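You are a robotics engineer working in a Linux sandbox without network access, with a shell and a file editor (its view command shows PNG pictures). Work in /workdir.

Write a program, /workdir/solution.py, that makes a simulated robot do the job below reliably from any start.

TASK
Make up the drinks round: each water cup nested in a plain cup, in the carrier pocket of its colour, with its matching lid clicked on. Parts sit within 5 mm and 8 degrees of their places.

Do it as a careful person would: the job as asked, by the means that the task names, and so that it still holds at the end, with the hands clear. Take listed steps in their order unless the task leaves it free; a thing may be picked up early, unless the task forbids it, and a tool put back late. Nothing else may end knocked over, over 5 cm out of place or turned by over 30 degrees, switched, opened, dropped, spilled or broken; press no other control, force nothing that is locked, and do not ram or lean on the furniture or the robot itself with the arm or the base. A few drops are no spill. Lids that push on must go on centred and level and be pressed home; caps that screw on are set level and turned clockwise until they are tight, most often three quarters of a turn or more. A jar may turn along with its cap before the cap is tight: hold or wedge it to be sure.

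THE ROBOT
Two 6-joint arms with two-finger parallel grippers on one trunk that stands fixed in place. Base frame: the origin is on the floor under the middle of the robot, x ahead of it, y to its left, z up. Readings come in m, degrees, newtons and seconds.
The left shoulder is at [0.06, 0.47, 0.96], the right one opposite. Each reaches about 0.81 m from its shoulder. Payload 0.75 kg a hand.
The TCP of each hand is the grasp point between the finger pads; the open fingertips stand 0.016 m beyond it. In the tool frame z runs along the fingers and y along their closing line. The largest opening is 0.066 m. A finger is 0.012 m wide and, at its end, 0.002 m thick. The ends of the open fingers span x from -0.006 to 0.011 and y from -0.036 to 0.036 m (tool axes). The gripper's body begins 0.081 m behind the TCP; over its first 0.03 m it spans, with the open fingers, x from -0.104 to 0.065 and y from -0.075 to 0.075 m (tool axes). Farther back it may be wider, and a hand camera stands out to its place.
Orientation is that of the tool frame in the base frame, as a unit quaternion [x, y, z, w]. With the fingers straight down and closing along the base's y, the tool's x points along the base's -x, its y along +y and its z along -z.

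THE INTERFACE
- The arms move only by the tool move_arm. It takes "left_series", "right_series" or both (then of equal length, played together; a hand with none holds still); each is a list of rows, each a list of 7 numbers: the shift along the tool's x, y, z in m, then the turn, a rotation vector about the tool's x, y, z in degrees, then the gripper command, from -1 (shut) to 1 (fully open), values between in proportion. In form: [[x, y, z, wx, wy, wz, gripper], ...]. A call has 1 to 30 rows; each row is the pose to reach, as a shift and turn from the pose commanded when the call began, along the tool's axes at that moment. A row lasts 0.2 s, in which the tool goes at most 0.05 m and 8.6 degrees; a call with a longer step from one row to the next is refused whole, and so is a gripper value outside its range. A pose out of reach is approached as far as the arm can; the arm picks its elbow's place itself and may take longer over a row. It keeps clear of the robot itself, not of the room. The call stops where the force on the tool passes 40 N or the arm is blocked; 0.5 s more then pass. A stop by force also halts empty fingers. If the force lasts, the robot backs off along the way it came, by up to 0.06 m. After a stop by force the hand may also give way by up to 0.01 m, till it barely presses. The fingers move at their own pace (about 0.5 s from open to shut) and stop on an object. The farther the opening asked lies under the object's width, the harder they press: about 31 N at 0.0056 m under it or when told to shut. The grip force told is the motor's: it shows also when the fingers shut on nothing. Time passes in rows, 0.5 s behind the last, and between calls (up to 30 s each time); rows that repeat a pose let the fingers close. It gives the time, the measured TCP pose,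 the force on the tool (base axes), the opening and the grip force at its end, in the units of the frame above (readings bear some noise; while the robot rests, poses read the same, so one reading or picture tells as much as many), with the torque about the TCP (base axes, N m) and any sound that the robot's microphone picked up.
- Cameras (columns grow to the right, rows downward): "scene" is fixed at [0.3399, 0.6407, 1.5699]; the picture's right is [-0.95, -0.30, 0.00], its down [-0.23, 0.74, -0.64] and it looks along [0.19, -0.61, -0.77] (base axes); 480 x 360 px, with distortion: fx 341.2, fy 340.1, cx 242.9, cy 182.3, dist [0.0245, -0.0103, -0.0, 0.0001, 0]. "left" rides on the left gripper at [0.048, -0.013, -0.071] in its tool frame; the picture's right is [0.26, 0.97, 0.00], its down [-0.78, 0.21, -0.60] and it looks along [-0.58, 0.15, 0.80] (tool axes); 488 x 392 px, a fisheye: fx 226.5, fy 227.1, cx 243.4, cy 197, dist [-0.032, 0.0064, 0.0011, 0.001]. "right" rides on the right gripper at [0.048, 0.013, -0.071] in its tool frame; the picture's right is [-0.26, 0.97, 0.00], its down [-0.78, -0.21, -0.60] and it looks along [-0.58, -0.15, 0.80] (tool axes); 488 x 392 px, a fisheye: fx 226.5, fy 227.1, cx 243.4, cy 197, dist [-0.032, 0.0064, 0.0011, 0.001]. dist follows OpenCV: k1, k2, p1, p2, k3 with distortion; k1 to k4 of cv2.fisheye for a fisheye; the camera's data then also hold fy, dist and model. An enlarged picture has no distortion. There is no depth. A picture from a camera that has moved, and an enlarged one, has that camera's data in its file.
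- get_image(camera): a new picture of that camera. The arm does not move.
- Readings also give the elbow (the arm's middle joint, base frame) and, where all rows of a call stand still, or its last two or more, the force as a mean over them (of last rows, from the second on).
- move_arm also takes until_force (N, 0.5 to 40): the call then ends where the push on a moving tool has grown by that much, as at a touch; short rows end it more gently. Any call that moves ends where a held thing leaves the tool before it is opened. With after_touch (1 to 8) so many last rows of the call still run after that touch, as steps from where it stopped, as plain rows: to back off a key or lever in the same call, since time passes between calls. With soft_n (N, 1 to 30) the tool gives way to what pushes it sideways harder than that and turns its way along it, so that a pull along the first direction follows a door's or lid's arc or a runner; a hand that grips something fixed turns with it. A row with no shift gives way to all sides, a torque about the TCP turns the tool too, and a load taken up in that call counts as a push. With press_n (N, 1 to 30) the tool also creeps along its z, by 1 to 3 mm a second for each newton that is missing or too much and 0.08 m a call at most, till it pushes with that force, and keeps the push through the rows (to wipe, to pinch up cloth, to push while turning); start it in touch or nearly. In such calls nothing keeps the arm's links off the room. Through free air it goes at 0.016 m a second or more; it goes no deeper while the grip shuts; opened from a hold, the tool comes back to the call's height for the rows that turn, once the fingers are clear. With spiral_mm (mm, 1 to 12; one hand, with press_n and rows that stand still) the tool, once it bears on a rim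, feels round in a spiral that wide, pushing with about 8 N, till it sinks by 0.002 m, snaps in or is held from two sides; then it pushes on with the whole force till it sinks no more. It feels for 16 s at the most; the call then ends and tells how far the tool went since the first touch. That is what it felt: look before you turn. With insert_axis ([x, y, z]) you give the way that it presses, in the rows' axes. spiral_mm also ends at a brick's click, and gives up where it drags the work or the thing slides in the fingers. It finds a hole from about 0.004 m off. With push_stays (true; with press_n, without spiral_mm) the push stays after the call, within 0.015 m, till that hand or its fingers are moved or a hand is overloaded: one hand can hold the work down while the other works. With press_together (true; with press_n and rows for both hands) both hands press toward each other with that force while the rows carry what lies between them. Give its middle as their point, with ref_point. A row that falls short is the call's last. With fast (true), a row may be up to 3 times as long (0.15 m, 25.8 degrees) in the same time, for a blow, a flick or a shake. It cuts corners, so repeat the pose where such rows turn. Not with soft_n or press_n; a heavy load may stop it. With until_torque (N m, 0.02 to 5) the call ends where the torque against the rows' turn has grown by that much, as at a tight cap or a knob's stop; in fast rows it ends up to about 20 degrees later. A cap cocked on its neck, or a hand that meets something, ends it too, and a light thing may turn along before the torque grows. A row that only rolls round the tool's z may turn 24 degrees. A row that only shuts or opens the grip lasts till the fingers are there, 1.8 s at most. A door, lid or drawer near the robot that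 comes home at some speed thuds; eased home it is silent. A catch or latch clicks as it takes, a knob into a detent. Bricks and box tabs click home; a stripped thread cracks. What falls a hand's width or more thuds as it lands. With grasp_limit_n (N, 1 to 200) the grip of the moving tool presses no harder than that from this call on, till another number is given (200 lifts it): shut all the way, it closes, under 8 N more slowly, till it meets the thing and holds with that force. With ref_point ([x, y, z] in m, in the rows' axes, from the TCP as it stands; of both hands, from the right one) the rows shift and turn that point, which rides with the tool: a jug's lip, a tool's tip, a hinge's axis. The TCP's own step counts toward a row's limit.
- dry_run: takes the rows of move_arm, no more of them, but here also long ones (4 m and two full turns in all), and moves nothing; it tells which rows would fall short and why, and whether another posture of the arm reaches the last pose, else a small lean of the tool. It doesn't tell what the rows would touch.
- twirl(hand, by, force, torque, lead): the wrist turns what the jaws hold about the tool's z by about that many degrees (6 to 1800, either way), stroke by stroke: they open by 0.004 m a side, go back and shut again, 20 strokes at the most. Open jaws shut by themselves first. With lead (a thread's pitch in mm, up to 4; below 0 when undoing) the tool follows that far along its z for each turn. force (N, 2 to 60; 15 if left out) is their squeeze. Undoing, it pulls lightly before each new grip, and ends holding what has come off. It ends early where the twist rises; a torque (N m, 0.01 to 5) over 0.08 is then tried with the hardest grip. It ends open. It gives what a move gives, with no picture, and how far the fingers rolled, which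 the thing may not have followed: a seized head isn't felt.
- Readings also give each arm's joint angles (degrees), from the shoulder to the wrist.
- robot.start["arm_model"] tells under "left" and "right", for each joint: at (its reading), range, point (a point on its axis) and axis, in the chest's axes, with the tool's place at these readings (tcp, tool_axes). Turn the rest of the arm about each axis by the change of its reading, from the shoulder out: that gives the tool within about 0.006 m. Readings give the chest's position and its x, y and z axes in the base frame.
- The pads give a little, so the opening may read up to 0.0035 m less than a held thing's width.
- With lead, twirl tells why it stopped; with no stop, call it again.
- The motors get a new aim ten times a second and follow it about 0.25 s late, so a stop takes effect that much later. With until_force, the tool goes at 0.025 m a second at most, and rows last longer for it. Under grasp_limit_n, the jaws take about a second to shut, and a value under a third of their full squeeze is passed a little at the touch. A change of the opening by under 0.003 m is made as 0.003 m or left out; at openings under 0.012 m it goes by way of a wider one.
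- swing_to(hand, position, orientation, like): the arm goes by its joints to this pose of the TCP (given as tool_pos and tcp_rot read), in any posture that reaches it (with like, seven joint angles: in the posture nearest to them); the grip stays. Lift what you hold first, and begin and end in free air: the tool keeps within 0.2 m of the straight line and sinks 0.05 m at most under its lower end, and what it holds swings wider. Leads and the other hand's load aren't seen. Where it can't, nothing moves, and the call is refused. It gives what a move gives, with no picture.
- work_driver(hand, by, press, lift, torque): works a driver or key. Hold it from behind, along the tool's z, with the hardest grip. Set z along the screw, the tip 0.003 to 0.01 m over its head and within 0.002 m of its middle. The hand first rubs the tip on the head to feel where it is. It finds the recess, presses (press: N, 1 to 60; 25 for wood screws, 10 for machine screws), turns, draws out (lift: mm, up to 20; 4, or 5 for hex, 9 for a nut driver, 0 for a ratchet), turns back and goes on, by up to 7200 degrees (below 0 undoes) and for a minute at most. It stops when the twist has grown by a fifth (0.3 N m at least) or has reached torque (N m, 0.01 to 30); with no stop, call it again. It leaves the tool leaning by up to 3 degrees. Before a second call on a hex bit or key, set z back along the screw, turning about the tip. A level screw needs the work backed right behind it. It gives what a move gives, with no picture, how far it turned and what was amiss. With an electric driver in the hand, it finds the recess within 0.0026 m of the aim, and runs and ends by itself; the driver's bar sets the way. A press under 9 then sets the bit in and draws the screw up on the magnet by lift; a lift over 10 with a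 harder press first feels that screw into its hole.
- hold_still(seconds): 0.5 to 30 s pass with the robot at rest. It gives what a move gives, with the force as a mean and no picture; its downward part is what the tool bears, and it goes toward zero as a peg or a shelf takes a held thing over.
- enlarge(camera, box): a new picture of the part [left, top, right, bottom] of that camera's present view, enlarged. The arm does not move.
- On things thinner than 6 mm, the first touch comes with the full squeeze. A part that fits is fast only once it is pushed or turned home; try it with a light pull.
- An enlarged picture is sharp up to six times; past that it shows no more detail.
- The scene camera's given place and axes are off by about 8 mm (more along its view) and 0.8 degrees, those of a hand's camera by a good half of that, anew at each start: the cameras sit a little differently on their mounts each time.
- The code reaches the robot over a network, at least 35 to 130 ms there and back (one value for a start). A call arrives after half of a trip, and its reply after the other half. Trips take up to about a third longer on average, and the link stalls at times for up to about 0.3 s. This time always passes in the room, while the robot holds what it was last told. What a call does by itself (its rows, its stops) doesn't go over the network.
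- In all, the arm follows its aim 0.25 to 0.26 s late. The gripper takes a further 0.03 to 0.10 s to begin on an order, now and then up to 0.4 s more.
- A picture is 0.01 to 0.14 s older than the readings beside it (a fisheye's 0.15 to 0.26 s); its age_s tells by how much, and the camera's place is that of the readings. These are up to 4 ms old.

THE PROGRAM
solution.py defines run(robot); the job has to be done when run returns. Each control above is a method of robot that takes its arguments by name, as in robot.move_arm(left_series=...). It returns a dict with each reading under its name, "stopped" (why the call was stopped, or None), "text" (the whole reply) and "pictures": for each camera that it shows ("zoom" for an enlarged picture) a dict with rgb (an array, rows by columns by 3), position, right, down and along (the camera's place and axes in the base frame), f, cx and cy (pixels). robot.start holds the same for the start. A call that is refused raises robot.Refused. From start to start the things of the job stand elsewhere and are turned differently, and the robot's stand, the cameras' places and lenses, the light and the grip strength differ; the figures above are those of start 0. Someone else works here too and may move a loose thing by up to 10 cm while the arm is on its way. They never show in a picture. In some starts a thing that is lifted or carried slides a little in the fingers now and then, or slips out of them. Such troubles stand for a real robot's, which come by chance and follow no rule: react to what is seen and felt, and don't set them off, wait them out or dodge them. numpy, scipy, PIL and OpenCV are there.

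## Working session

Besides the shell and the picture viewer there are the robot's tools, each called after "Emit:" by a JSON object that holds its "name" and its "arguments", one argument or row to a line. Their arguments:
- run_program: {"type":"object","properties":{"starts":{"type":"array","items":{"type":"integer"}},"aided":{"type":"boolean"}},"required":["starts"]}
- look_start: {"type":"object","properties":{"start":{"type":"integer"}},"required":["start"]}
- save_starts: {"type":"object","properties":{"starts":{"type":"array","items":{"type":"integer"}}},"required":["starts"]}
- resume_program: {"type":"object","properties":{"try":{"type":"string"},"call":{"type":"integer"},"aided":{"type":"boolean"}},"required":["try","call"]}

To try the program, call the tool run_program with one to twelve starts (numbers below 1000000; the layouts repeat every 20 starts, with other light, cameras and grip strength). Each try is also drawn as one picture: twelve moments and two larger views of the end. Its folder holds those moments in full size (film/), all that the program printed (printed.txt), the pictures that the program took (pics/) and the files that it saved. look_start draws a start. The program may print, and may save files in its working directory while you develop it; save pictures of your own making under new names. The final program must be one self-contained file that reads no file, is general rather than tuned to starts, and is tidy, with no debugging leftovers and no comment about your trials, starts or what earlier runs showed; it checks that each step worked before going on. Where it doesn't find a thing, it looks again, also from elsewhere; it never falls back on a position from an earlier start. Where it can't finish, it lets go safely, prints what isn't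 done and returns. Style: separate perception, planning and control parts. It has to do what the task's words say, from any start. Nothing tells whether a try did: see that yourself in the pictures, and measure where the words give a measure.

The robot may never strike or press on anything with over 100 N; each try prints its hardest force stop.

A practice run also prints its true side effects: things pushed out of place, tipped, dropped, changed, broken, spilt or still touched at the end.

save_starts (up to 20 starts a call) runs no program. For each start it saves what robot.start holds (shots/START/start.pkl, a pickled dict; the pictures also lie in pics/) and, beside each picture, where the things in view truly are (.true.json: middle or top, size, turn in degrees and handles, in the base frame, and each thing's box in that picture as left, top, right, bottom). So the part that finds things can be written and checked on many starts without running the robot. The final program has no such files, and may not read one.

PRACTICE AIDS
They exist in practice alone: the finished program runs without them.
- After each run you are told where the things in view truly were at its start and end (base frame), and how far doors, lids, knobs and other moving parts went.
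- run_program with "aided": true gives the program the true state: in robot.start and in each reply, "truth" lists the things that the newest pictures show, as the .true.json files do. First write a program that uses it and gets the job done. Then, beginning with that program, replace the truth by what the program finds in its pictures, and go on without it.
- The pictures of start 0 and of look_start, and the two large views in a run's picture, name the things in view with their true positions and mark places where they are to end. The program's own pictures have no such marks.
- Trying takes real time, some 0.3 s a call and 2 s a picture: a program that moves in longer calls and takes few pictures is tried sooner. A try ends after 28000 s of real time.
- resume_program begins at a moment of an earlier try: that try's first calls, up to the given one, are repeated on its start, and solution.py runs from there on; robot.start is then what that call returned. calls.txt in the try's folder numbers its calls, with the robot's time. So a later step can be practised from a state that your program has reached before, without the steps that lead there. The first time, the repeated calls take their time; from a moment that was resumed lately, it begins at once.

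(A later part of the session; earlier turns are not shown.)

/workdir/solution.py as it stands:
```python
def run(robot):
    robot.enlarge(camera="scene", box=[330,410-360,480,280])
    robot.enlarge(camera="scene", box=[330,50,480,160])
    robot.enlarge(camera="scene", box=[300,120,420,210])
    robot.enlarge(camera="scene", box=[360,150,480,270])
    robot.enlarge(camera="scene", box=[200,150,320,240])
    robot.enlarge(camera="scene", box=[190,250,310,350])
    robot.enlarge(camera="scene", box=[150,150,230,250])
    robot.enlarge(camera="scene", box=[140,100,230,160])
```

```bash
cd /workdir; ls runs/003_start5 runs/003_start5/pics; cat runs/003_start5/calls.txt; cat runs/003_start5/pics/001*.json; python3 -c "
from PIL import Image
import glob
fs=sorted(glob.glob('runs/003_start5/pics/*zoom*.png'))
ims=[Image.open(f) for f in fs]
print([i.size for i in ims])
W=Image.new('RGB',(1920,1500))
for k,im in enumerate(ims): W.paste(im,((k%3)*640,(k//3)*500))
W.save('pics/z.png')
"
```

```text
runs/003_start5:
calls.txt
film
film.png
pics
printed.txt
solution.py

runs/003_start5/pics:
000_left.json
000_left.png
000_right.json
000_right.png
000_scene.json
000_scene.png
001_zoom.json
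001_zoom.png
002_zoom.json
002_zoom.png
003_zoom.json
003_zoom.png
004_zoom.json
004_zoom.png
005_zoom.json
005_zoom.png
006_zoom.json
006_zoom.png
007_zoom.json
007_zoom.png
008_zoom.json
008_zoom.png
1 0.0 s enlarge
2 0.1 s enlarge
3 0.1 s enlarge
4 0.2 s enlarge
5 0.2 s enlarge
6 0.3 s enlarge
7 0.3 s enlarge
8 0.4 s enlarge
{"position": [0.1827, -0.761, 1.4517], "right": [0.9259, -0.3779, 0.0], "down": [-0.2497, -0.6119, -0.7505], "along": [0.2836, 0.6948, -0.6609], "f": 688.3, "cx": 98.1, "cy": 206.0, "age_s": 0.126}[(480, 358), (480, 358), (480, 358), (480, 358), (480, 358), (480, 358), (480, 358), (480, 358)]
```

View /workdir/pics/z.png

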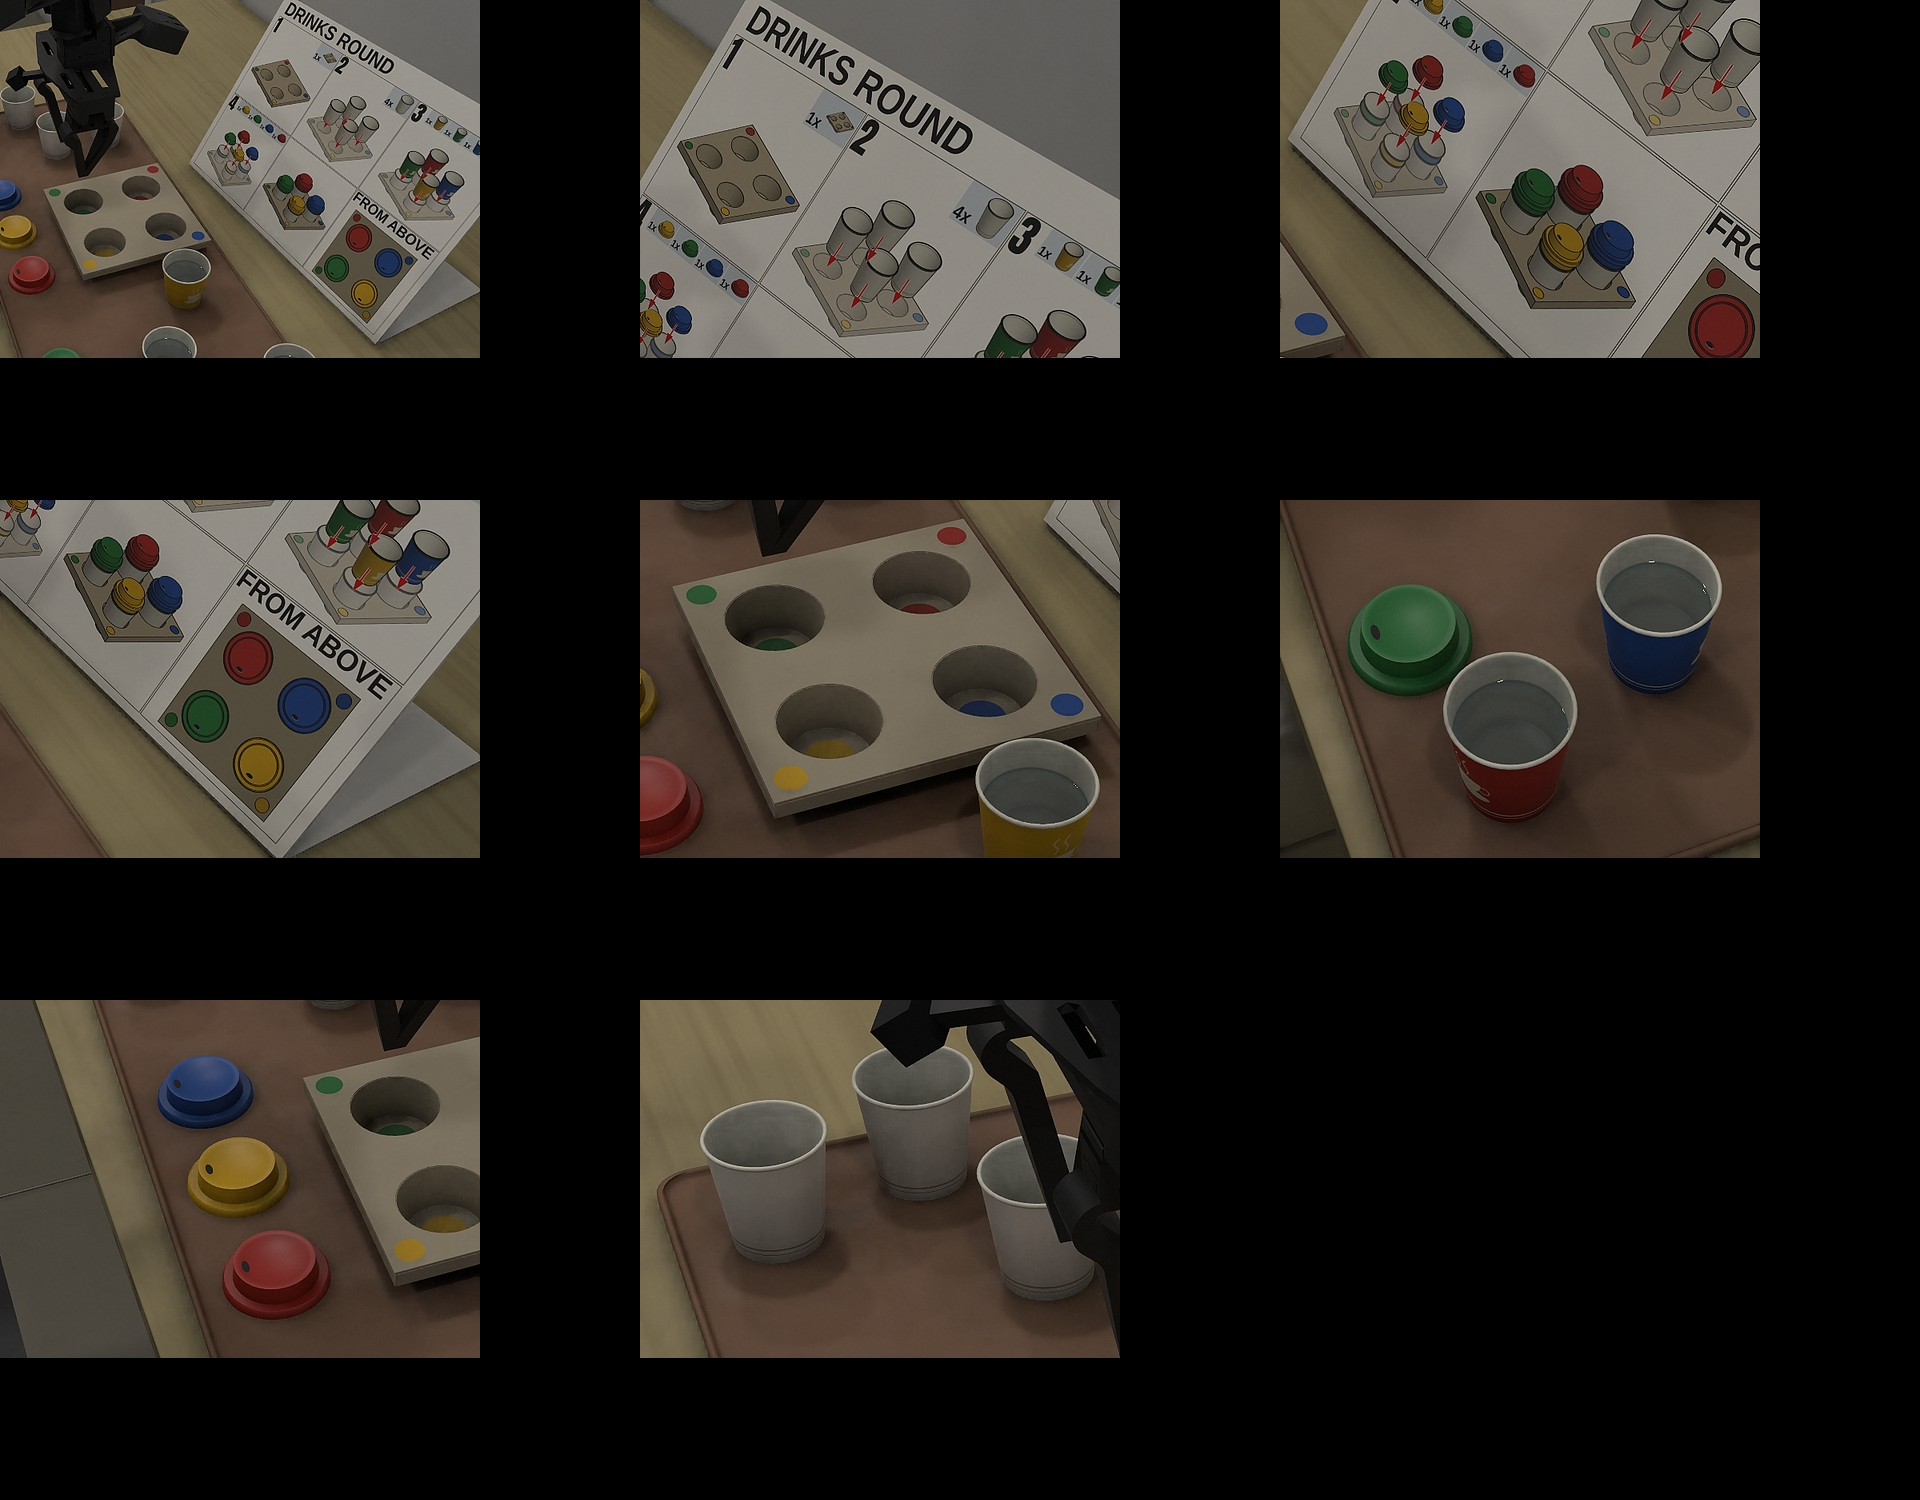

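View /workdir/runs/003_start5/film.png

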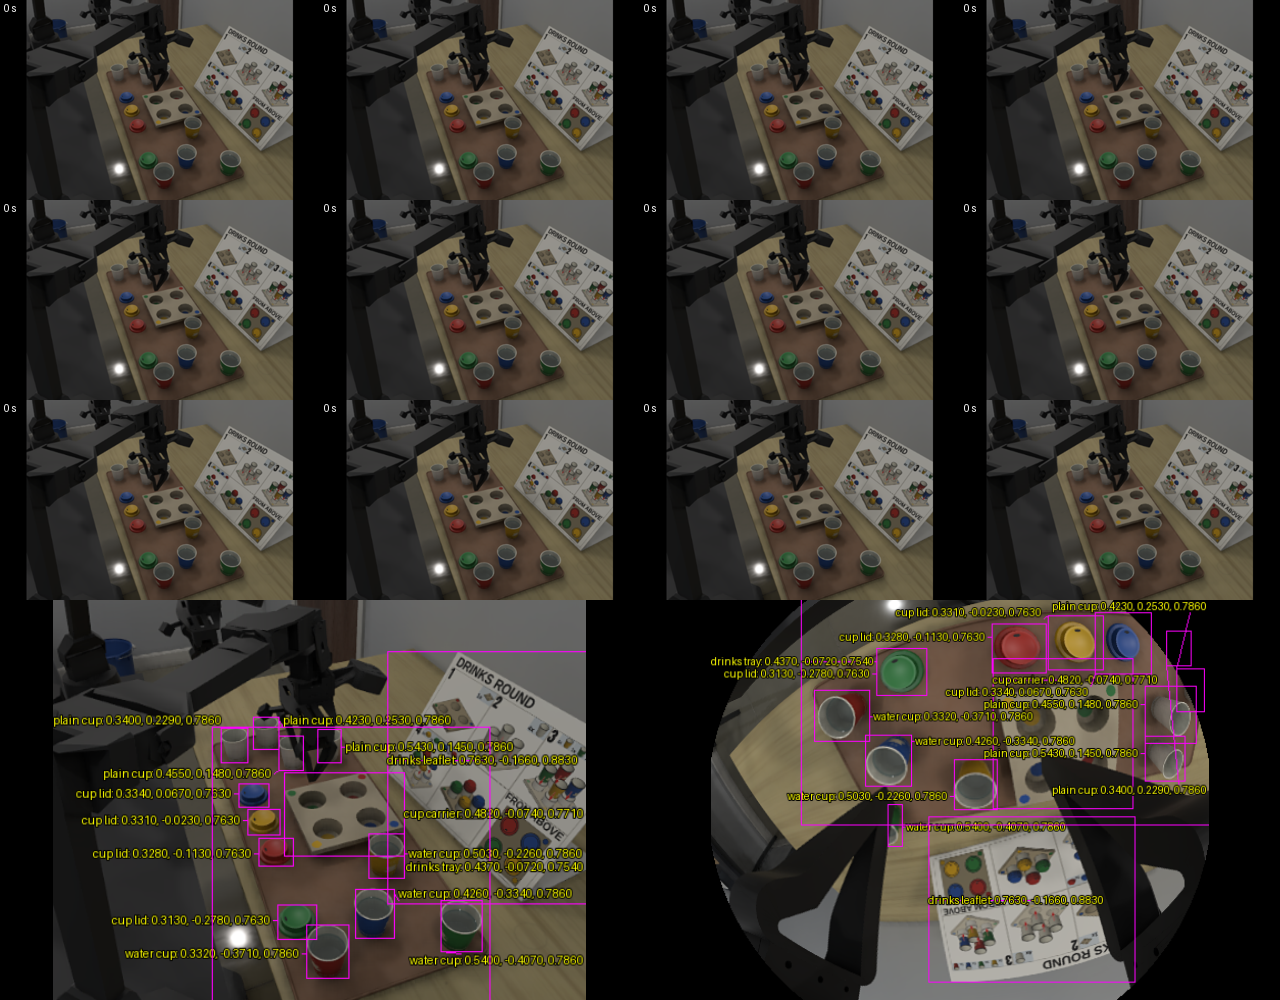

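```bash
cd /workdir; python3 -c "
import json
for i in [0,12,16,2,15]:
    th={}
    for c in ['scene','left','right']:
        for t in json.load(open(f'shots/{i}/pics/000_{c}.true.json'))['things']:
            th[(t['name'],tuple(t['centre']))]=t
    print(i,[(k[0],t['yaw']) for k,t in th.items() if 'lid' in k[0] or 'carr' in k[0] or 'tray' in k[0]])
"
mkdir -p dev
cat > dev/xbase.py <<'E'
import numpy as np, pickle, math, time
from scipy.spatial.transform import Rotation as Rot
LOG=[]
def keep(tag,r,pics=False):
    d={k:v for k,v in r.items() if k!='pictures'}
    d['tag']=tag
    d['pictures']={c:dict(p) for c,p in r['pictures'].items()} if pics else {}
    LOG.append(d)
    return r
def dump():
    pickle.dump(LOG,open('log.pkl','wb'))
def down(yaw=0,pitch=0):
    return Rot.from_euler('z',yaw,degrees=True)*Rot.from_euler('y',pitch,degrees=True)*Rot.from_quat([0,1,0,0])
class X:
    def __init__(s,robot,h):
        s.robot=robot;s.h=h;s.r=robot.start;s.g=1.0
        s.p=np.array(s.r[h+'_tool_pos']);s.R=down()
    def read(s):
        return np.array(s.r[s.h+'_tool_pos']),Rot.from_quat(s.r[s.h+'_tcp_rot'])
    def go(s,p,R=None,g=None,step=0.03,hold=0,tag='',**kw):
        R=s.R if R is None else R
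        g=s.g if g is None else g
        d=s.R.inv().apply(np.array(p)-s.p); w=(s.R.inv()*R).as_rotvec(degrees=True)
        n=max(1,math.ceil(max(np.linalg.norm(d)/step,np.linalg.norm(w)/7)))
        rows=[list(d*k/n)+list(w*k/n)+[g] for k in range(1,n+1)]
        rows+= [rows[-1]]*hold
        s.r=s.robot.move_arm(**{s.h+'_series':[[float(v) for v in r] for r in rows]},**kw)
        s.p=np.array(p,float);s.R=R;s.g=g
        keep(dict(h=s.h,cmd=s.p.copy(),q=s.R.as_quat(),tag=tag),s.r)
        pm,Rm=s.read()
        print(s.h,tag,'t',s.r['time_s'],'cmd',s.p.round(4),'err mm',((pm-s.p)*1000).round(1),'rot',(Rm*s.R.inv()).as_rotvec(degrees=True).round(2),'F',s.r[s.h+'_ft_force'],'J',s.r[s.h+'_joint angles'],'op',s.r[s.h+'_opening'],s.r[s.h+'_finger_force'],s.r['stopped'])
        return s.r
    def pic(s,tag='',cam=None):
        r=s.robot.get_image(camera=cam or s.h); keep(dict(h=s.h,tag=tag),r,True); return r
    def zoom(s,box,tag='',cam=None):
        r=s.robot.enlarge(camera=cam or s.h,box=box); keep(dict(h=s.h,tag=tag),r,True); return r
E
cat dev/xbase.py - > solution.py <<'E'
def run(robot):
    L=X(robot,'left');Rr=X(robot,'right')
    print([ (t['name'],t['centre']) for t in robot.start['truth']][:3])
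    r=L.go([0.45,0.25,1.05],down(0,36),tag='survey')
    print(r.keys(), r['pictures'].keys(), r['text'])
    r=L.pic(); print(r.keys(), r['text'])
    r=Rr.go([0.42,-0.28,1.05],down(0,36),tag='survey')
    Rr.pic()
    r=Rr.zoom([144,117,344,277]); print({k:v for k,v in r['pictures']['zoom'].items() if k!='rgb'})
    r=Rr.zoom([0,0,488,392]); print({k:v for k,v in r['pictures']['zoom'].items() if k!='rgb'})
    Rr.go([0.426,-0.334,0.88],down(0,0),tag='above')
    Rr.pic()
    Rr.go(Rr.p,hold=3,tag='hold')
    for ax in range(3):
        for k in [1]*6+[-1]*12+[1]*6:
            p=Rr.p.copy();p[ax]+=0.0015*k
            Rr.go(p,tag='s%d'%ax)
    Rr.pic()
    Rr.go(Rr.p,g=-1,hold=3);Rr.pic()
    Rr.go(Rr.p,g=0,hold=3);Rr.pic()
    Rr.go(Rr.p,g=1,hold=3)
    L.go([0.45,0.15,0.87],down(0,0));L.pic()
    L.go([0.45,-0.03,0.87],down(0,0));L.pic()
    L.go([0.334,0.067,0.83],down(0,0));L.pic()
    dump()
E
```

```text
0 [('cup carrier', -87.0), ('cup lid', -91.0), ('cup lid', -89.0), ('cup lid', -89.0), ('cup lid', -89.0), ('drinks tray', -89.0)]
12 [('cup carrier', -174.0), ('cup lid', -91.0), ('cup lid', -91.0), ('cup lid', -91.0), ('cup lid', -91.0), ('drinks tray', -91.0)]
16 [('cup carrier', 179.0), ('cup lid', -89.0), ('cup lid', -89.0), ('cup lid', -89.0), ('cup lid', -89.0), ('drinks tray', -89.0)]
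2 [('cup carrier', -90.0), ('cup lid', 48.0), ('cup lid', 179.0), ('cup lid', -90.0), ('cup lid', -90.0), ('drinks tray', -90.0)]
15 [('cup carrier', -90.0), ('cup lid', -68.0), ('cup lid', -90.0), ('cup lid', -66.0), ('cup lid', -90.0), ('drinks tray', -90.0)]
```

Emit:
{"name": "run_program", "arguments": {
  "starts": [5],
  "aided": true
}}

```text
start 5: the program ran to its end; ended at 73 s after 93 calls; force stops 0; side effects: none; picture: runs/004_start5/film.png
truly, at the start (base frame, m): cup carrier middle [0.482, -0.074, 0.771], turned -92.0 degrees; plain cup middle [0.543, 0.145, 0.786], turned -75.0 degrees; water cup middle [0.332, -0.371, 0.786], turned -166.0 degrees; plain cup middle [0.423, 0.253, 0.786], turned 167.0 degrees; water cup middle [0.426, -0.334, 0.786], turned -39.0 degrees; plain cup middle [0.455, 0.148, 0.786], turned -107.0 degrees; water cup middle [0.54, -0.407, 0.786], turned -12.0 degrees; plain cup middle [0.34, 0.229, 0.786], turned 178.0 degrees; water cup middle [0.503, -0.226, 0.786], turned 93.0 degrees; cup lid middle [0.328, -0.113, 0.763], turned -92.0 degrees; cup lid middle [0.334, 0.067, 0.763], turned -92.0 degrees; cup lid middle [0.313, -0.278, 0.763], turned -92.0 degrees; cup lid middle [0.331, -0.023, 0.763], turned -92.0 degrees; drinks tray middle [0.437, -0.072, 0.754], turned -92.0 degrees; drinks leaflet middle [0.763, -0.166, 0.883], turned -84.0 degrees
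truly, at the end (base frame, m): cup carrier middle [0.482, -0.074, 0.771], turned -92.0 degrees; plain cup middle [0.543, 0.145, 0.786], turned -75.0 degrees; water cup middle [0.332, -0.371, 0.786], turned -166.0 degrees; plain cup middle [0.423, 0.253, 0.786], turned 167.0 degrees; water cup middle [0.426, -0.334, 0.786], turned -39.0 degrees; plain cup middle [0.455, 0.148, 0.786], turned -107.0 degrees; water cup middle [0.54, -0.407, 0.786], turned -12.0 degrees; plain cup middle [0.34, 0.229, 0.786], turned 178.0 degrees; water cup middle [0.503, -0.226, 0.786], turned 93.0 degrees; cup lid middle [0.328, -0.113, 0.763], turned -92.0 degrees; cup lid middle [0.334, 0.067, 0.763], turned -92.0 degrees; cup lid middle [0.313, -0.278, 0.763], turned -92.0 degrees; cup lid middle [0.331, -0.023, 0.763], turned -92.0 degrees; drinks tray middle [0.437, -0.072, 0.754], turned -92.0 degrees; drinks leaflet middle [0.763, -0.166, 0.883], turned -84.0 degrees
5, 0.3, 5.5] J [21.7, 14.5, 0.0, 107.5, -1.2, 54.9, 22.2] op 0.0661 0.1 None
right s2 t 56.7 cmd [ 0.426  -0.334   0.8725] err mm [4.9 7.9 3.5] rot [ 0.23 -3.32  0.23] F [1.8, 0.5, 4.0] J [21.7, 14.6, 0.0, 107.7, -1.2, 54.6, 22.2] op 0.0661 0.1 None
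right s2 t 57.4 cmd [ 0.426 -0.334  0.871] err mm [4.7 8.1 3.5] rot [ 0.23 -3.32  0.23] F [1.4, 0.4, 3.8] J [21.7, 14.7, 0.0, 107.8, -1.2, 54.4, 22.2] op 0.0661 0.0 None
right s2 t 58.2 cmd [ 0.426  -0.334   0.8725] err mm [4.6 8.1 1.8] rot [ 0.23 -3.32  0.23] F [0.2, 0.4, 3.9] J [21.7, 14.7, 0.0, 107.8, -1.2, 54.4, 22.2] op 0.0661 0.0 None
right s2 t 58.9 cmd [ 0.426 -0.334  0.874] err mm [4.5 8.  0.2] rot [ 0.23 -3.32  0.23] F [-1.2, -0.6, 1.6] J [21.7, 14.7, 0.0, 107.8, -1.2, 54.4, 22.2] op 0.0661 0.1 None
right s2 t 59.7 cmd [ 0.426  -0.334   0.8755] err mm [ 4.2  7.8 -1.4] rot [ 0.23 -3.09  0.23] F [-1.2, 0.2, 0.1] J [21.7, 14.8, 0.0, 107.8, -1.2, 54.5, 22.2] op 0.0661 0.1 None
right s2 t 60.5 cmd [ 0.426 -0.334  0.877] err mm [ 3.2  7.4 -3. ] rot [ 0.   -2.86  0.23] F [-1.9, -1.1, -1.6] J [21.7, 14.8, 0.0, 107.8, -1.2, 54.8, 22.2] op 0.0661 0.0 None
right s2 t 61.2 cmd [ 0.426  -0.334   0.8785] err mm [ 2.2  7.2 -4.7] rot [-0.11 -2.64  0.23] F [-2.6, -1.2, -2.3] J [21.7, 14.8, 0.0, 107.8, -1.2, 55.1, 22.2] op 0.0661 0.1 None
right s2 t 62.0 cmd [ 0.426 -0.334  0.88 ] err mm [ 1.8  7.  -6.1] rot [-0.11 -2.52  0.23] F [-1.9, -0.5, -3.1] J [21.7, 14.7, 0.0, 107.8, -1.2, 55.3, 22.2] op 0.0661 0.1 None
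right  t 63.8 cmd [ 0.426 -0.334  0.88 ] err mm [ 2.   7.1 -5.9] rot [-0.11 -2.52  0.23] F [-0.2, -0.9, -2.5] J [21.7, 14.7, 0.0, 107.7, -1.2, 55.3, 22.2] op 0.0 22.9 None
right  t 65.4 cmd [ 0.426 -0.334  0.88 ] err mm [ 2.   7.  -5.7] rot [-0.11 -2.52  0.11] F [2.0, 1.8, -1.4] J [21.7, 14.7, 0.0, 107.7, -1.2, 55.3, 22.2] op 0.0331 0.1 None
right  t 67.0 cmd [ 0.426 -0.334  0.88 ] err mm [ 2.1  6.8 -5.5] rot [-0.11 -2.52  0.11] F [1.6, 0.0, -1.8] J [21.7, 14.7, 0.0, 107.7, -1.2, 55.3, 22.2] op 0.0661 0.1 None
left  t 69.1 cmd [0.45 0.15 0.87] err mm [-13.3 -40.1  12.4] rot [-0.34 -7.91 -0.11] F [2.6, -2.8, 4.7] J [45.8, 33.9, 0.0, 74.7, -5.9, 65.8, 47.7] op 0.0661 0.0 None
left  t 70.8 cmd [ 0.45 -0.03  0.87] err mm [-14.3  20.6   5.5] rot [ 0.46 -7.34  0.  ] F [-7.7, 10.5, -0.4] J [53.9, 65.5, 0.0, 16.3, -6.2, 94.1, 53.2] op 0.0661 0.1 None
left  t 72.9 cmd [0.334 0.067 0.83 ] err mm [ -7.9  23.2 -19.7] rot [ 1.38 -7.   -0.11] F [7.0, -11.2, -4.8] J [57.8, 32.1, 0.0, 93.3, -8.3, 52.4, 62.6] op 0.0661 0.1 None
```

```bash
cd /workdir; ls runs/004_start5 runs/004_start5/pics | grep -v json | head -30; cut -c1-700 runs/004_start5/printed.txt | head -95 | sed 's/right //' | cut -c1-400 | awk 'NR<32 || NR%2==0'
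```

```text
runs/004_start5:
calls.txt
film
film.png
log.pkl
pics
printed.txt
solution.py

runs/004_start5/pics:
000_left.png
000_right.png
000_scene.png
002_left.png
004_right.png
005_zoom.png
006_zoom.png
009_right.png
093_right.png
095_right.png
098_right.png
101_left.png
104_left.png
106_left.png
[('cup carrier', [0.482, -0.074, 0.771]), ('plain cup', [0.543, 0.145, 0.786]), ('water cup', [0.332, -0.371, 0.786])]
left survey t 2.1 cmd [0.45 0.25 1.05] err mm [-39.7 -40.5   7.2] rot [ 0.04 -7.87  0.11] F [-19.2, 9.8, -9.4] J [30.4, 35.2, 0.0, 42.8, 17.1, 125.5, 37.5] op 0.0661 0.1 None
dict_keys(['stopped', 'text', 'time_s', 'left_tool_pos', 'left_tcp_rot', 'left_ft_force', 'left_wrist_torque', 'left_opening', 'left_finger_force', 'left_joint angles', 'left_elbow', 'left hand out of reach, approached as far as the arm can', 'right_tool_pos', 'right_tcp_rot', 'right_ft_force', 'right_wrist_torque', 'right_opening', 'right_finger_force', 'right_joint angles', 'right_elbow', "left 
left_tool_pos: [0.4103, 0.2095, 1.0572]
left_tcp_rot: [-0.001, 0.97, 0.0, -0.243]
left_ft_force: [-19.2, 9.8, -9.4]
left_wrist_torque: [-0.13, -0.31, 0.13]
left_opening: 0.0661
left_finger_force: 0.1
left_joint angles: [30.4, 35.2, 0.0, 42.8, 17.1, 125.5, 37.5]
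left_elbow: [0.251, 0.358, 1.171]
left hand out of reach, approached as far as the arm can: row 8 (row 8: joint 5 at its end (1 is at the shoulder); short by 0.028 m and 4.0 degrees)
right_tool_pos: [0.3686, -0.1978, 1.0247]
right_tcp_rot: [-0.001, 1.0, -0.004, -0.004]
right_ft_force: [0.8, -0.1, -0.4]
right_wrist_torque: [0.06, -0.13, -0.04]
right_opening: 0.0661
right_finger_force: 0.1
right_joint angles: [41.4, 10.7, 0.0, 82.9, 0.0, 87.0, 41.3]
right_elbow: [0.1461, -0.3939, 1.244]
left joints allow a turn about the tool's z of: [210.0, -130.0]
chest position: [0.0002, -0.0, 0.96]
chest axes: [[1.0, 0.0, 0.0], [0.0, 1.0, 0.0], [0.0, 0.0, 1.0]]
dict_keys(['stopped', 'text', 'taken', 'truth', 'pictures']) taken
survey t 4.0 cmd [ 0.42 -0.28  1.05] err mm [-5.8  8.  -0.6] rot [-0.22 -3.37  0.07] F [-15.7, -6.4, -6.2] J [23.3, 30.7, 0.0, 53.5, 14.9, 125.4, 28.7] op 0.0661 0.0 None
{'position': array([ 0.4122, -0.2589,  1.1344]), 'right': array([ 0.214 ,  0.9665, -0.1416]), 'down': array([ 0.9754, -0.2035,  0.0849]), 'along': array([ 0.0531, -0.1563, -0.9862]), 'f': 486.7, 'cx': 242.1, 'cy': 243.8, 'age_s': 0.224}
{'position': array([ 0.4122, -0.2589,  1.1344]), 'right': array([ 0.2139,  0.9665, -0.1416]), 'down': array([ 0.9754, -0.2035,  0.0847]), 'along': array([ 0.053 , -0.1563, -0.9862]), 'f': 113.8, 'cx': 243.8, 'cy': 243.8, 'age_s': 0.25}
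above t 5.9 cmd [ 0.426 -0.334  0.88 ] err mm [ 0.8  8.4 -9. ] rot [-0.34 -1.26  0.23] F [9.9, 4.9, -2.9] J [21.9, 15.6, 0.0, 107.1, -1.0, 56.3, 22.1] op 0.0661 0.0 None
hold t 7.3 cmd [ 0.426 -0.334  0.88 ] err mm [ 0.4  8.1 -9.6] rot [-0.34 -1.49  0.34] F [11.0, 4.2, -2.7] J [21.9, 15.5, 0.0, 107.4, -1.1, 55.9, 22.1] op 0.0661 0.0 None
s0 t 8.1 cmd [ 0.4275 -0.334   0.88  ] err mm [-1.   7.7 -9.5] rot [-0.46 -1.49  0.34] F [2.4, 1.2, -3.8] J [21.9, 15.5, 0.0, 107.4, -1.1, 55.9, 22.1] op 0.0661 0.0 None
s0 t 8.8 cmd [ 0.429 -0.334  0.88 ] err mm [-1.5  7.  -9. ] rot [-0.34 -1.6   0.23] F [-3.2, -0.5, -4.4] J [21.7, 15.5, 0.0, 107.3, -1.1, 55.9, 22.1] op 0.0661 0.1 None
s0 t 9.6 cmd [ 0.4305 -0.334   0.88  ] err mm [-1.4  7.1 -7.8] rot [-0.34 -1.95  0.11] F [-4.1, -1.0, -3.3] J [21.7, 15.5, 0.0, 107.1, -1.1, 55.9, 22.1] op 0.0661 0.0 None
s0 t 11.1 cmd [ 0.4335 -0.334   0.88  ] err mm [-0.1  8.  -4.3] rot [ 0.   -2.52  0.  ] F [-7.3, -1.9, -2.4] J [21.6, 15.5, 0.0, 106.3, -1.1, 55.9, 22.1] op 0.0661 0.0 None
s0 t 12.6 cmd [ 0.4335 -0.334   0.88  ] err mm [ 1.9  8.3 -2.3] rot [ 0.   -2.75  0.  ] F [-1.4, -0.4, 0.0] J [21.5, 15.5, 0.0, 105.9, -1.1, 56.1, 22.1] op 0.0661 0.0 None
s0 t 14.1 cmd [ 0.4305 -0.334   0.88  ] err mm [ 3.5  7.6 -3.9] rot [-0.11 -2.52  0.  ] F [6.7, 2.8, 0.5] J [21.5, 15.5, 0.0, 106.2, -1.1, 56.1, 22.1] op 0.0661 0.1 None
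s0 t 15.7 cmd [ 0.4275 -0.334   0.88  ] err mm [ 3.4  6.6 -6.4] rot [-0.23 -1.95  0.  ] F [8.9, 2.2, -0.5] J [21.5, 15.5, 0.0, 106.8, -1.1, 56.0, 22.1] op 0.0661 0.2 None
s0 t 17.2 cmd [ 0.4245 -0.334   0.88  ] err mm [ 2.4  6.2 -9.6] rot [-0.46 -1.6   0.11] F [10.4, 4.2, -2.3] J [21.7, 15.4, 0.0, 107.5, -1.2, 55.8, 22.2] op 0.0661 0.1 None
s0 t 18.7 cmd [ 0.4215 -0.334   0.88  ] err mm [  2.5   6.1 -10.3] rot [-0.34 -1.6   0.11] F [10.7, 3.8, -1.9] J [21.8, 15.1, 0.0, 108.2, -1.2, 55.5, 22.4] op 0.0661 0.0 None
s0 t 20.2 cmd [ 0.4185 -0.334   0.88  ] err mm [ 2.3  6.4 -9.8] rot [-0.34 -1.6   0.  ] F [10.8, 3.8, -2.7] J [22.0, 14.6, 0.0, 108.9, -1.2, 55.3, 22.6] op 0.0661 0.0 None
s0 t 21.7 cmd [ 0.4185 -0.334   0.88  ] err mm [  0.8   6.4 -10.3] rot [-0.34 -1.6   0.  ] F [6.7, 3.7, -3.0] J [22.1, 14.4, 0.0, 109.3, -1.2, 55.0, 22.7] op 0.0661 0.0 None
s0 t 23.2 cmd [ 0.4215 -0.334   0.88  ] err mm [ -1.8   6.5 -10. ] rot [-0.34 -1.72  0.  ] F [-2.0, -0.8, -6.2] J [22.1, 14.4, 0.0, 109.3, -1.2, 55.0, 22.7] op 0.0661 0.1 None
s0 t 24.7 cmd [ 0.4245 -0.334   0.88  ] err mm [-0.2  7.4 -6.4] rot [-0.11 -2.29  0.  ] F [-5.4, -2.3, -3.5] J [22.0, 14.4, 0.0, 108.5, -1.2, 55.1, 22.6] op 0.0661 0.1 None
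s1 t 26.3 cmd [ 0.426  -0.3325  0.88  ] err mm [ 1.4  6.6 -3.1] rot [ 0.   -2.52  0.  ] F [-7.3, -2.7, -2.0] J [21.9, 14.4, 0.0, 107.8, -1.2, 55.5, 22.5] op 0.0661 0.1 None
s1 t 27.8 cmd [ 0.426  -0.3295  0.88  ] err mm [ 0.9  5.5 -2.8] rot [ 0.   -2.52  0.  ] F [-6.4, -3.8, -1.6] J [22.2, 14.4, 0.0, 107.6, -1.2, 55.6, 22.8] op 0.0661 0.0 None
s1 t 29.3 cmd [ 0.426  -0.3265  0.88  ] err mm [ 1.4  5.6 -1.5] rot [ 0.11 -2.75  0.  ] F [-9.2, -3.2, -1.1] J [22.6, 14.4, 0.0, 107.4, -1.2, 55.6, 23.2] op 0.0661 0.0 None
s1 t 30.8 cmd [ 0.426  -0.3265  0.88  ] err mm [ 1.6  7.3 -0.9] rot [ 0.11 -2.98  0.  ] F [-6.1, -2.2, 0.1] J [22.8, 14.4, 0.0, 107.2, -1.2, 55.7, 23.4] op 0.0661 0.1 None
s1 t 32.3 cmd [ 0.426  -0.3295  0.88  ] err mm [ 2.2  9.1 -0.9] rot [ 0.11 -2.98 -0.11] F [-0.5, 0.8, 0.3] J [22.6, 14.4, 0.0, 107.2, -1.2, 55.7, 23.3] op 0.0661 0.1 None
s1 t 33.8 cmd [ 0.426  -0.3325  0.88  ] err mm [ 3.2  9.2 -1.2] rot [ 0.11 -2.86  0.  ] F [3.3, 1.1, 2.2] J [22.2, 14.4, 0.0, 107.2, -1.2, 55.7, 22.8] op 0.0661 0.0 None
s1 t 35.4 cmd [ 0.426  -0.3355  0.88  ] err mm [ 2.9  8.2 -2.2] rot [ 0.   -2.75  0.11] F [4.4, 2.9, 0.5] J [21.7, 14.4, 0.0, 107.5, -1.2, 55.7, 22.2] op 0.0661 0.0 None
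s1 t 37.0 cmd [ 0.426  -0.3385  0.88  ] err mm [ 2.8  8.7 -3.3] rot [-0.11 -2.52  0.11] F [5.5, 3.0, 1.0] J [21.3, 14.4, 0.0, 107.7, -1.2, 55.6, 21.9] op 0.0661 0.0 None
s1 t 38.5 cmd [ 0.426  -0.3415  0.88  ] err mm [ 2.6  8.7 -4.4] rot [-0.23 -2.41  0.  ] F [6.8, 2.9, 1.7] J [20.9, 14.4, 0.0, 107.9, -1.2, 55.5, 21.5] op 0.0661 0.1 None
s1 t 40.0 cmd [ 0.426  -0.3415  0.88  ] err mm [ 2.7  7.  -4.7] rot [-0.23 -2.29  0.  ] F [4.5, 1.8, 0.7] J [20.7, 14.4, 0.0, 108.1, -1.2, 55.5, 21.3] op 0.0661 0.1 None
s1 t 41.5 cmd [ 0.426  -0.3385  0.88  ] err mm [ 2.   5.4 -4.7] rot [-0.23 -2.29  0.11] F [-1.3, -1.7, -0.8] J [20.9, 14.4, 0.0, 108.1, -1.2, 55.5, 21.5] op 0.0661 0.0 None
s1 t 43.0 cmd [ 0.426  -0.3355  0.88  ] err mm [ 0.8  5.7 -4.4] rot [-0.23 -2.41  0.11] F [-5.4, -2.7, -2.0] J [21.4, 14.4, 0.0, 108.0, -1.2, 55.5, 21.9] op 0.0661 0.0 None
s2 t 44.5 cmd [ 0.426  -0.334   0.8815] err mm [ 0.9  5.3 -5.4] rot [-0.23 -2.41  0.11] F [-5.3, -3.2, -3.5] J [21.6, 14.4, 0.0, 107.9, -1.2, 55.6, 22.1] op 0.0661 0.1 None
s2 t 46.1 cmd [ 0.426  -0.334   0.8845] err mm [ 0.3  5.9 -7.5] rot [-0.34 -2.06  0.11] F [-4.1, -2.6, -3.9] J [21.7, 14.4, 0.0, 107.7, -1.2, 56.2, 22.2] op 0.0661 0.0 None
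s2 t 47.6 cmd [ 0.426  -0.334   0.8875] err mm [-0.1  5.7 -9.8] rot [-0.34 -1.95  0.11] F [-2.7, -0.9, -6.6] J [21.7, 14.3, 0.0, 107.6, -1.2, 56.5, 22.2] op 0.0661 0.0 None
s2 t 49.1 cmd [ 0.426  -0.334   0.8875] err mm [-0.5  5.4 -9. ] rot [-0.34 -1.72  0.11] F [0.5, -1.0, -4.4] J [21.7, 14.3, 0.0, 107.4, -1.2, 56.9, 22.2] op 0.0661 0.0 None
s2 t 50.6 cmd [ 0.426  -0.334   0.8845] err mm [ 0.5  6.1 -5.6] rot [-0.34 -2.06  0.11] F [1.6, -0.1, -1.7] J [21.7, 14.3, 0.0, 107.4, -1.2, 56.6, 22.2] op 0.0661 0.1 None
s2 t 52.1 cmd [ 0.426  -0.334   0.8815] err mm [ 2.1  6.9 -2.5] rot [-0.11 -2.52  0.11] F [3.1, 1.4, 1.1] J [21.7, 14.3, 0.0, 107.4, -1.2, 56.1, 22.2] op 0.0661 0.1 None
s2 t 53.6 cmd [ 0.426  -0.334   0.8785] err mm [3.4 7.5 0.4] rot [ 0.   -2.86  0.11] F [0.5, 0.6, 3.1] J [21.7, 14.3, 0.0, 107.4, -1.2, 55.7, 22.2] op 0.0661 0.0 None
s2 t 55.1 cmd [ 0.426  -0.334   0.8755] err mm [4.9 8.1 3.1] rot [ 0.23 -3.32  0.11] F [2.1, 0.6, 4.2] J [21.7, 14.3, 0.0, 107.5, -1.2, 55.1, 22.2] op 0.0661 0.0 None
s2 t 56.7 cmd [ 0.426  -0.334   0.8725] err mm [4.9 7.9 3.5] rot [ 0.23 -3.32  0.23] F [1.8, 0.5, 4.0] J [21.7, 14.6, 0.0, 107.7, -1.2, 54.6, 22.2] op 0.0661 0.1 None
```

```bash
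cd /workdir; cat > dev/mont.py <<'E'
import sys
from PIL import Image, ImageDraw
import numpy as np
def mont(fs,out,cols=3,gain=1.0,scale=1.0):
    ims=[Image.open(f).convert('RGB') if isinstance(f,str) else Image.fromarray(f) for f in fs]
    if scale!=1: ims=[i.resize((int(i.width*scale),int(i.height*scale)),Image.LANCZOS) for i in ims]
    w=max(i.width for i in ims);h=max(i.height for i in ims)
    W=Image.new('RGB',(w*cols,h*((len(ims)+cols-1)//cols)))
    for k,im in enumerate(ims):
        if gain!=1: im=Image.fromarray(np.clip(np.array(im)*gain,0,255).astype('uint8'))
        if isinstance(fs[k],str): ImageDraw.Draw(im).text((3,3),fs[k].split('/')[-1],fill=(255,255,0))
        W.paste(im,((k%cols)*w,(k//cols)*h))
    W.save(out)
if __name__=='__main__':
    mont(sys.argv[4:],'/workdir/pics/m.png',int(sys.argv[1]),float(sys.argv[2]),float(sys.argv[3]))
E
cd runs/004_start5/pics; python3 ../../../dev/mont.py 4 1.4 1 002_left.png 004_right.png 005_zoom.png 006_zoom.png 009_right.png 093_right.png 095_right.png 098_right.png 101_left.png 104_left.png 106_left.png; grep -o "pictures.*" ../printed.txt | cut -c1-200 | head -3; cat ../calls.txt | head -12
```

```text
pictures']) dict_keys([]) time_s: 2.1
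pictures']) taken
1 2.1 s move_arm
2 2.2 s get_image
3 4.0 s move_arm
4 4.0 s get_image
5 4.1 s enlarge
6 4.1 s enlarge
7 5.9 s move_arm
8 5.9 s get_image
9 7.3 s move_arm
10 8.1 s move_arm
11 8.8 s move_arm
12 9.6 s move_arm
```

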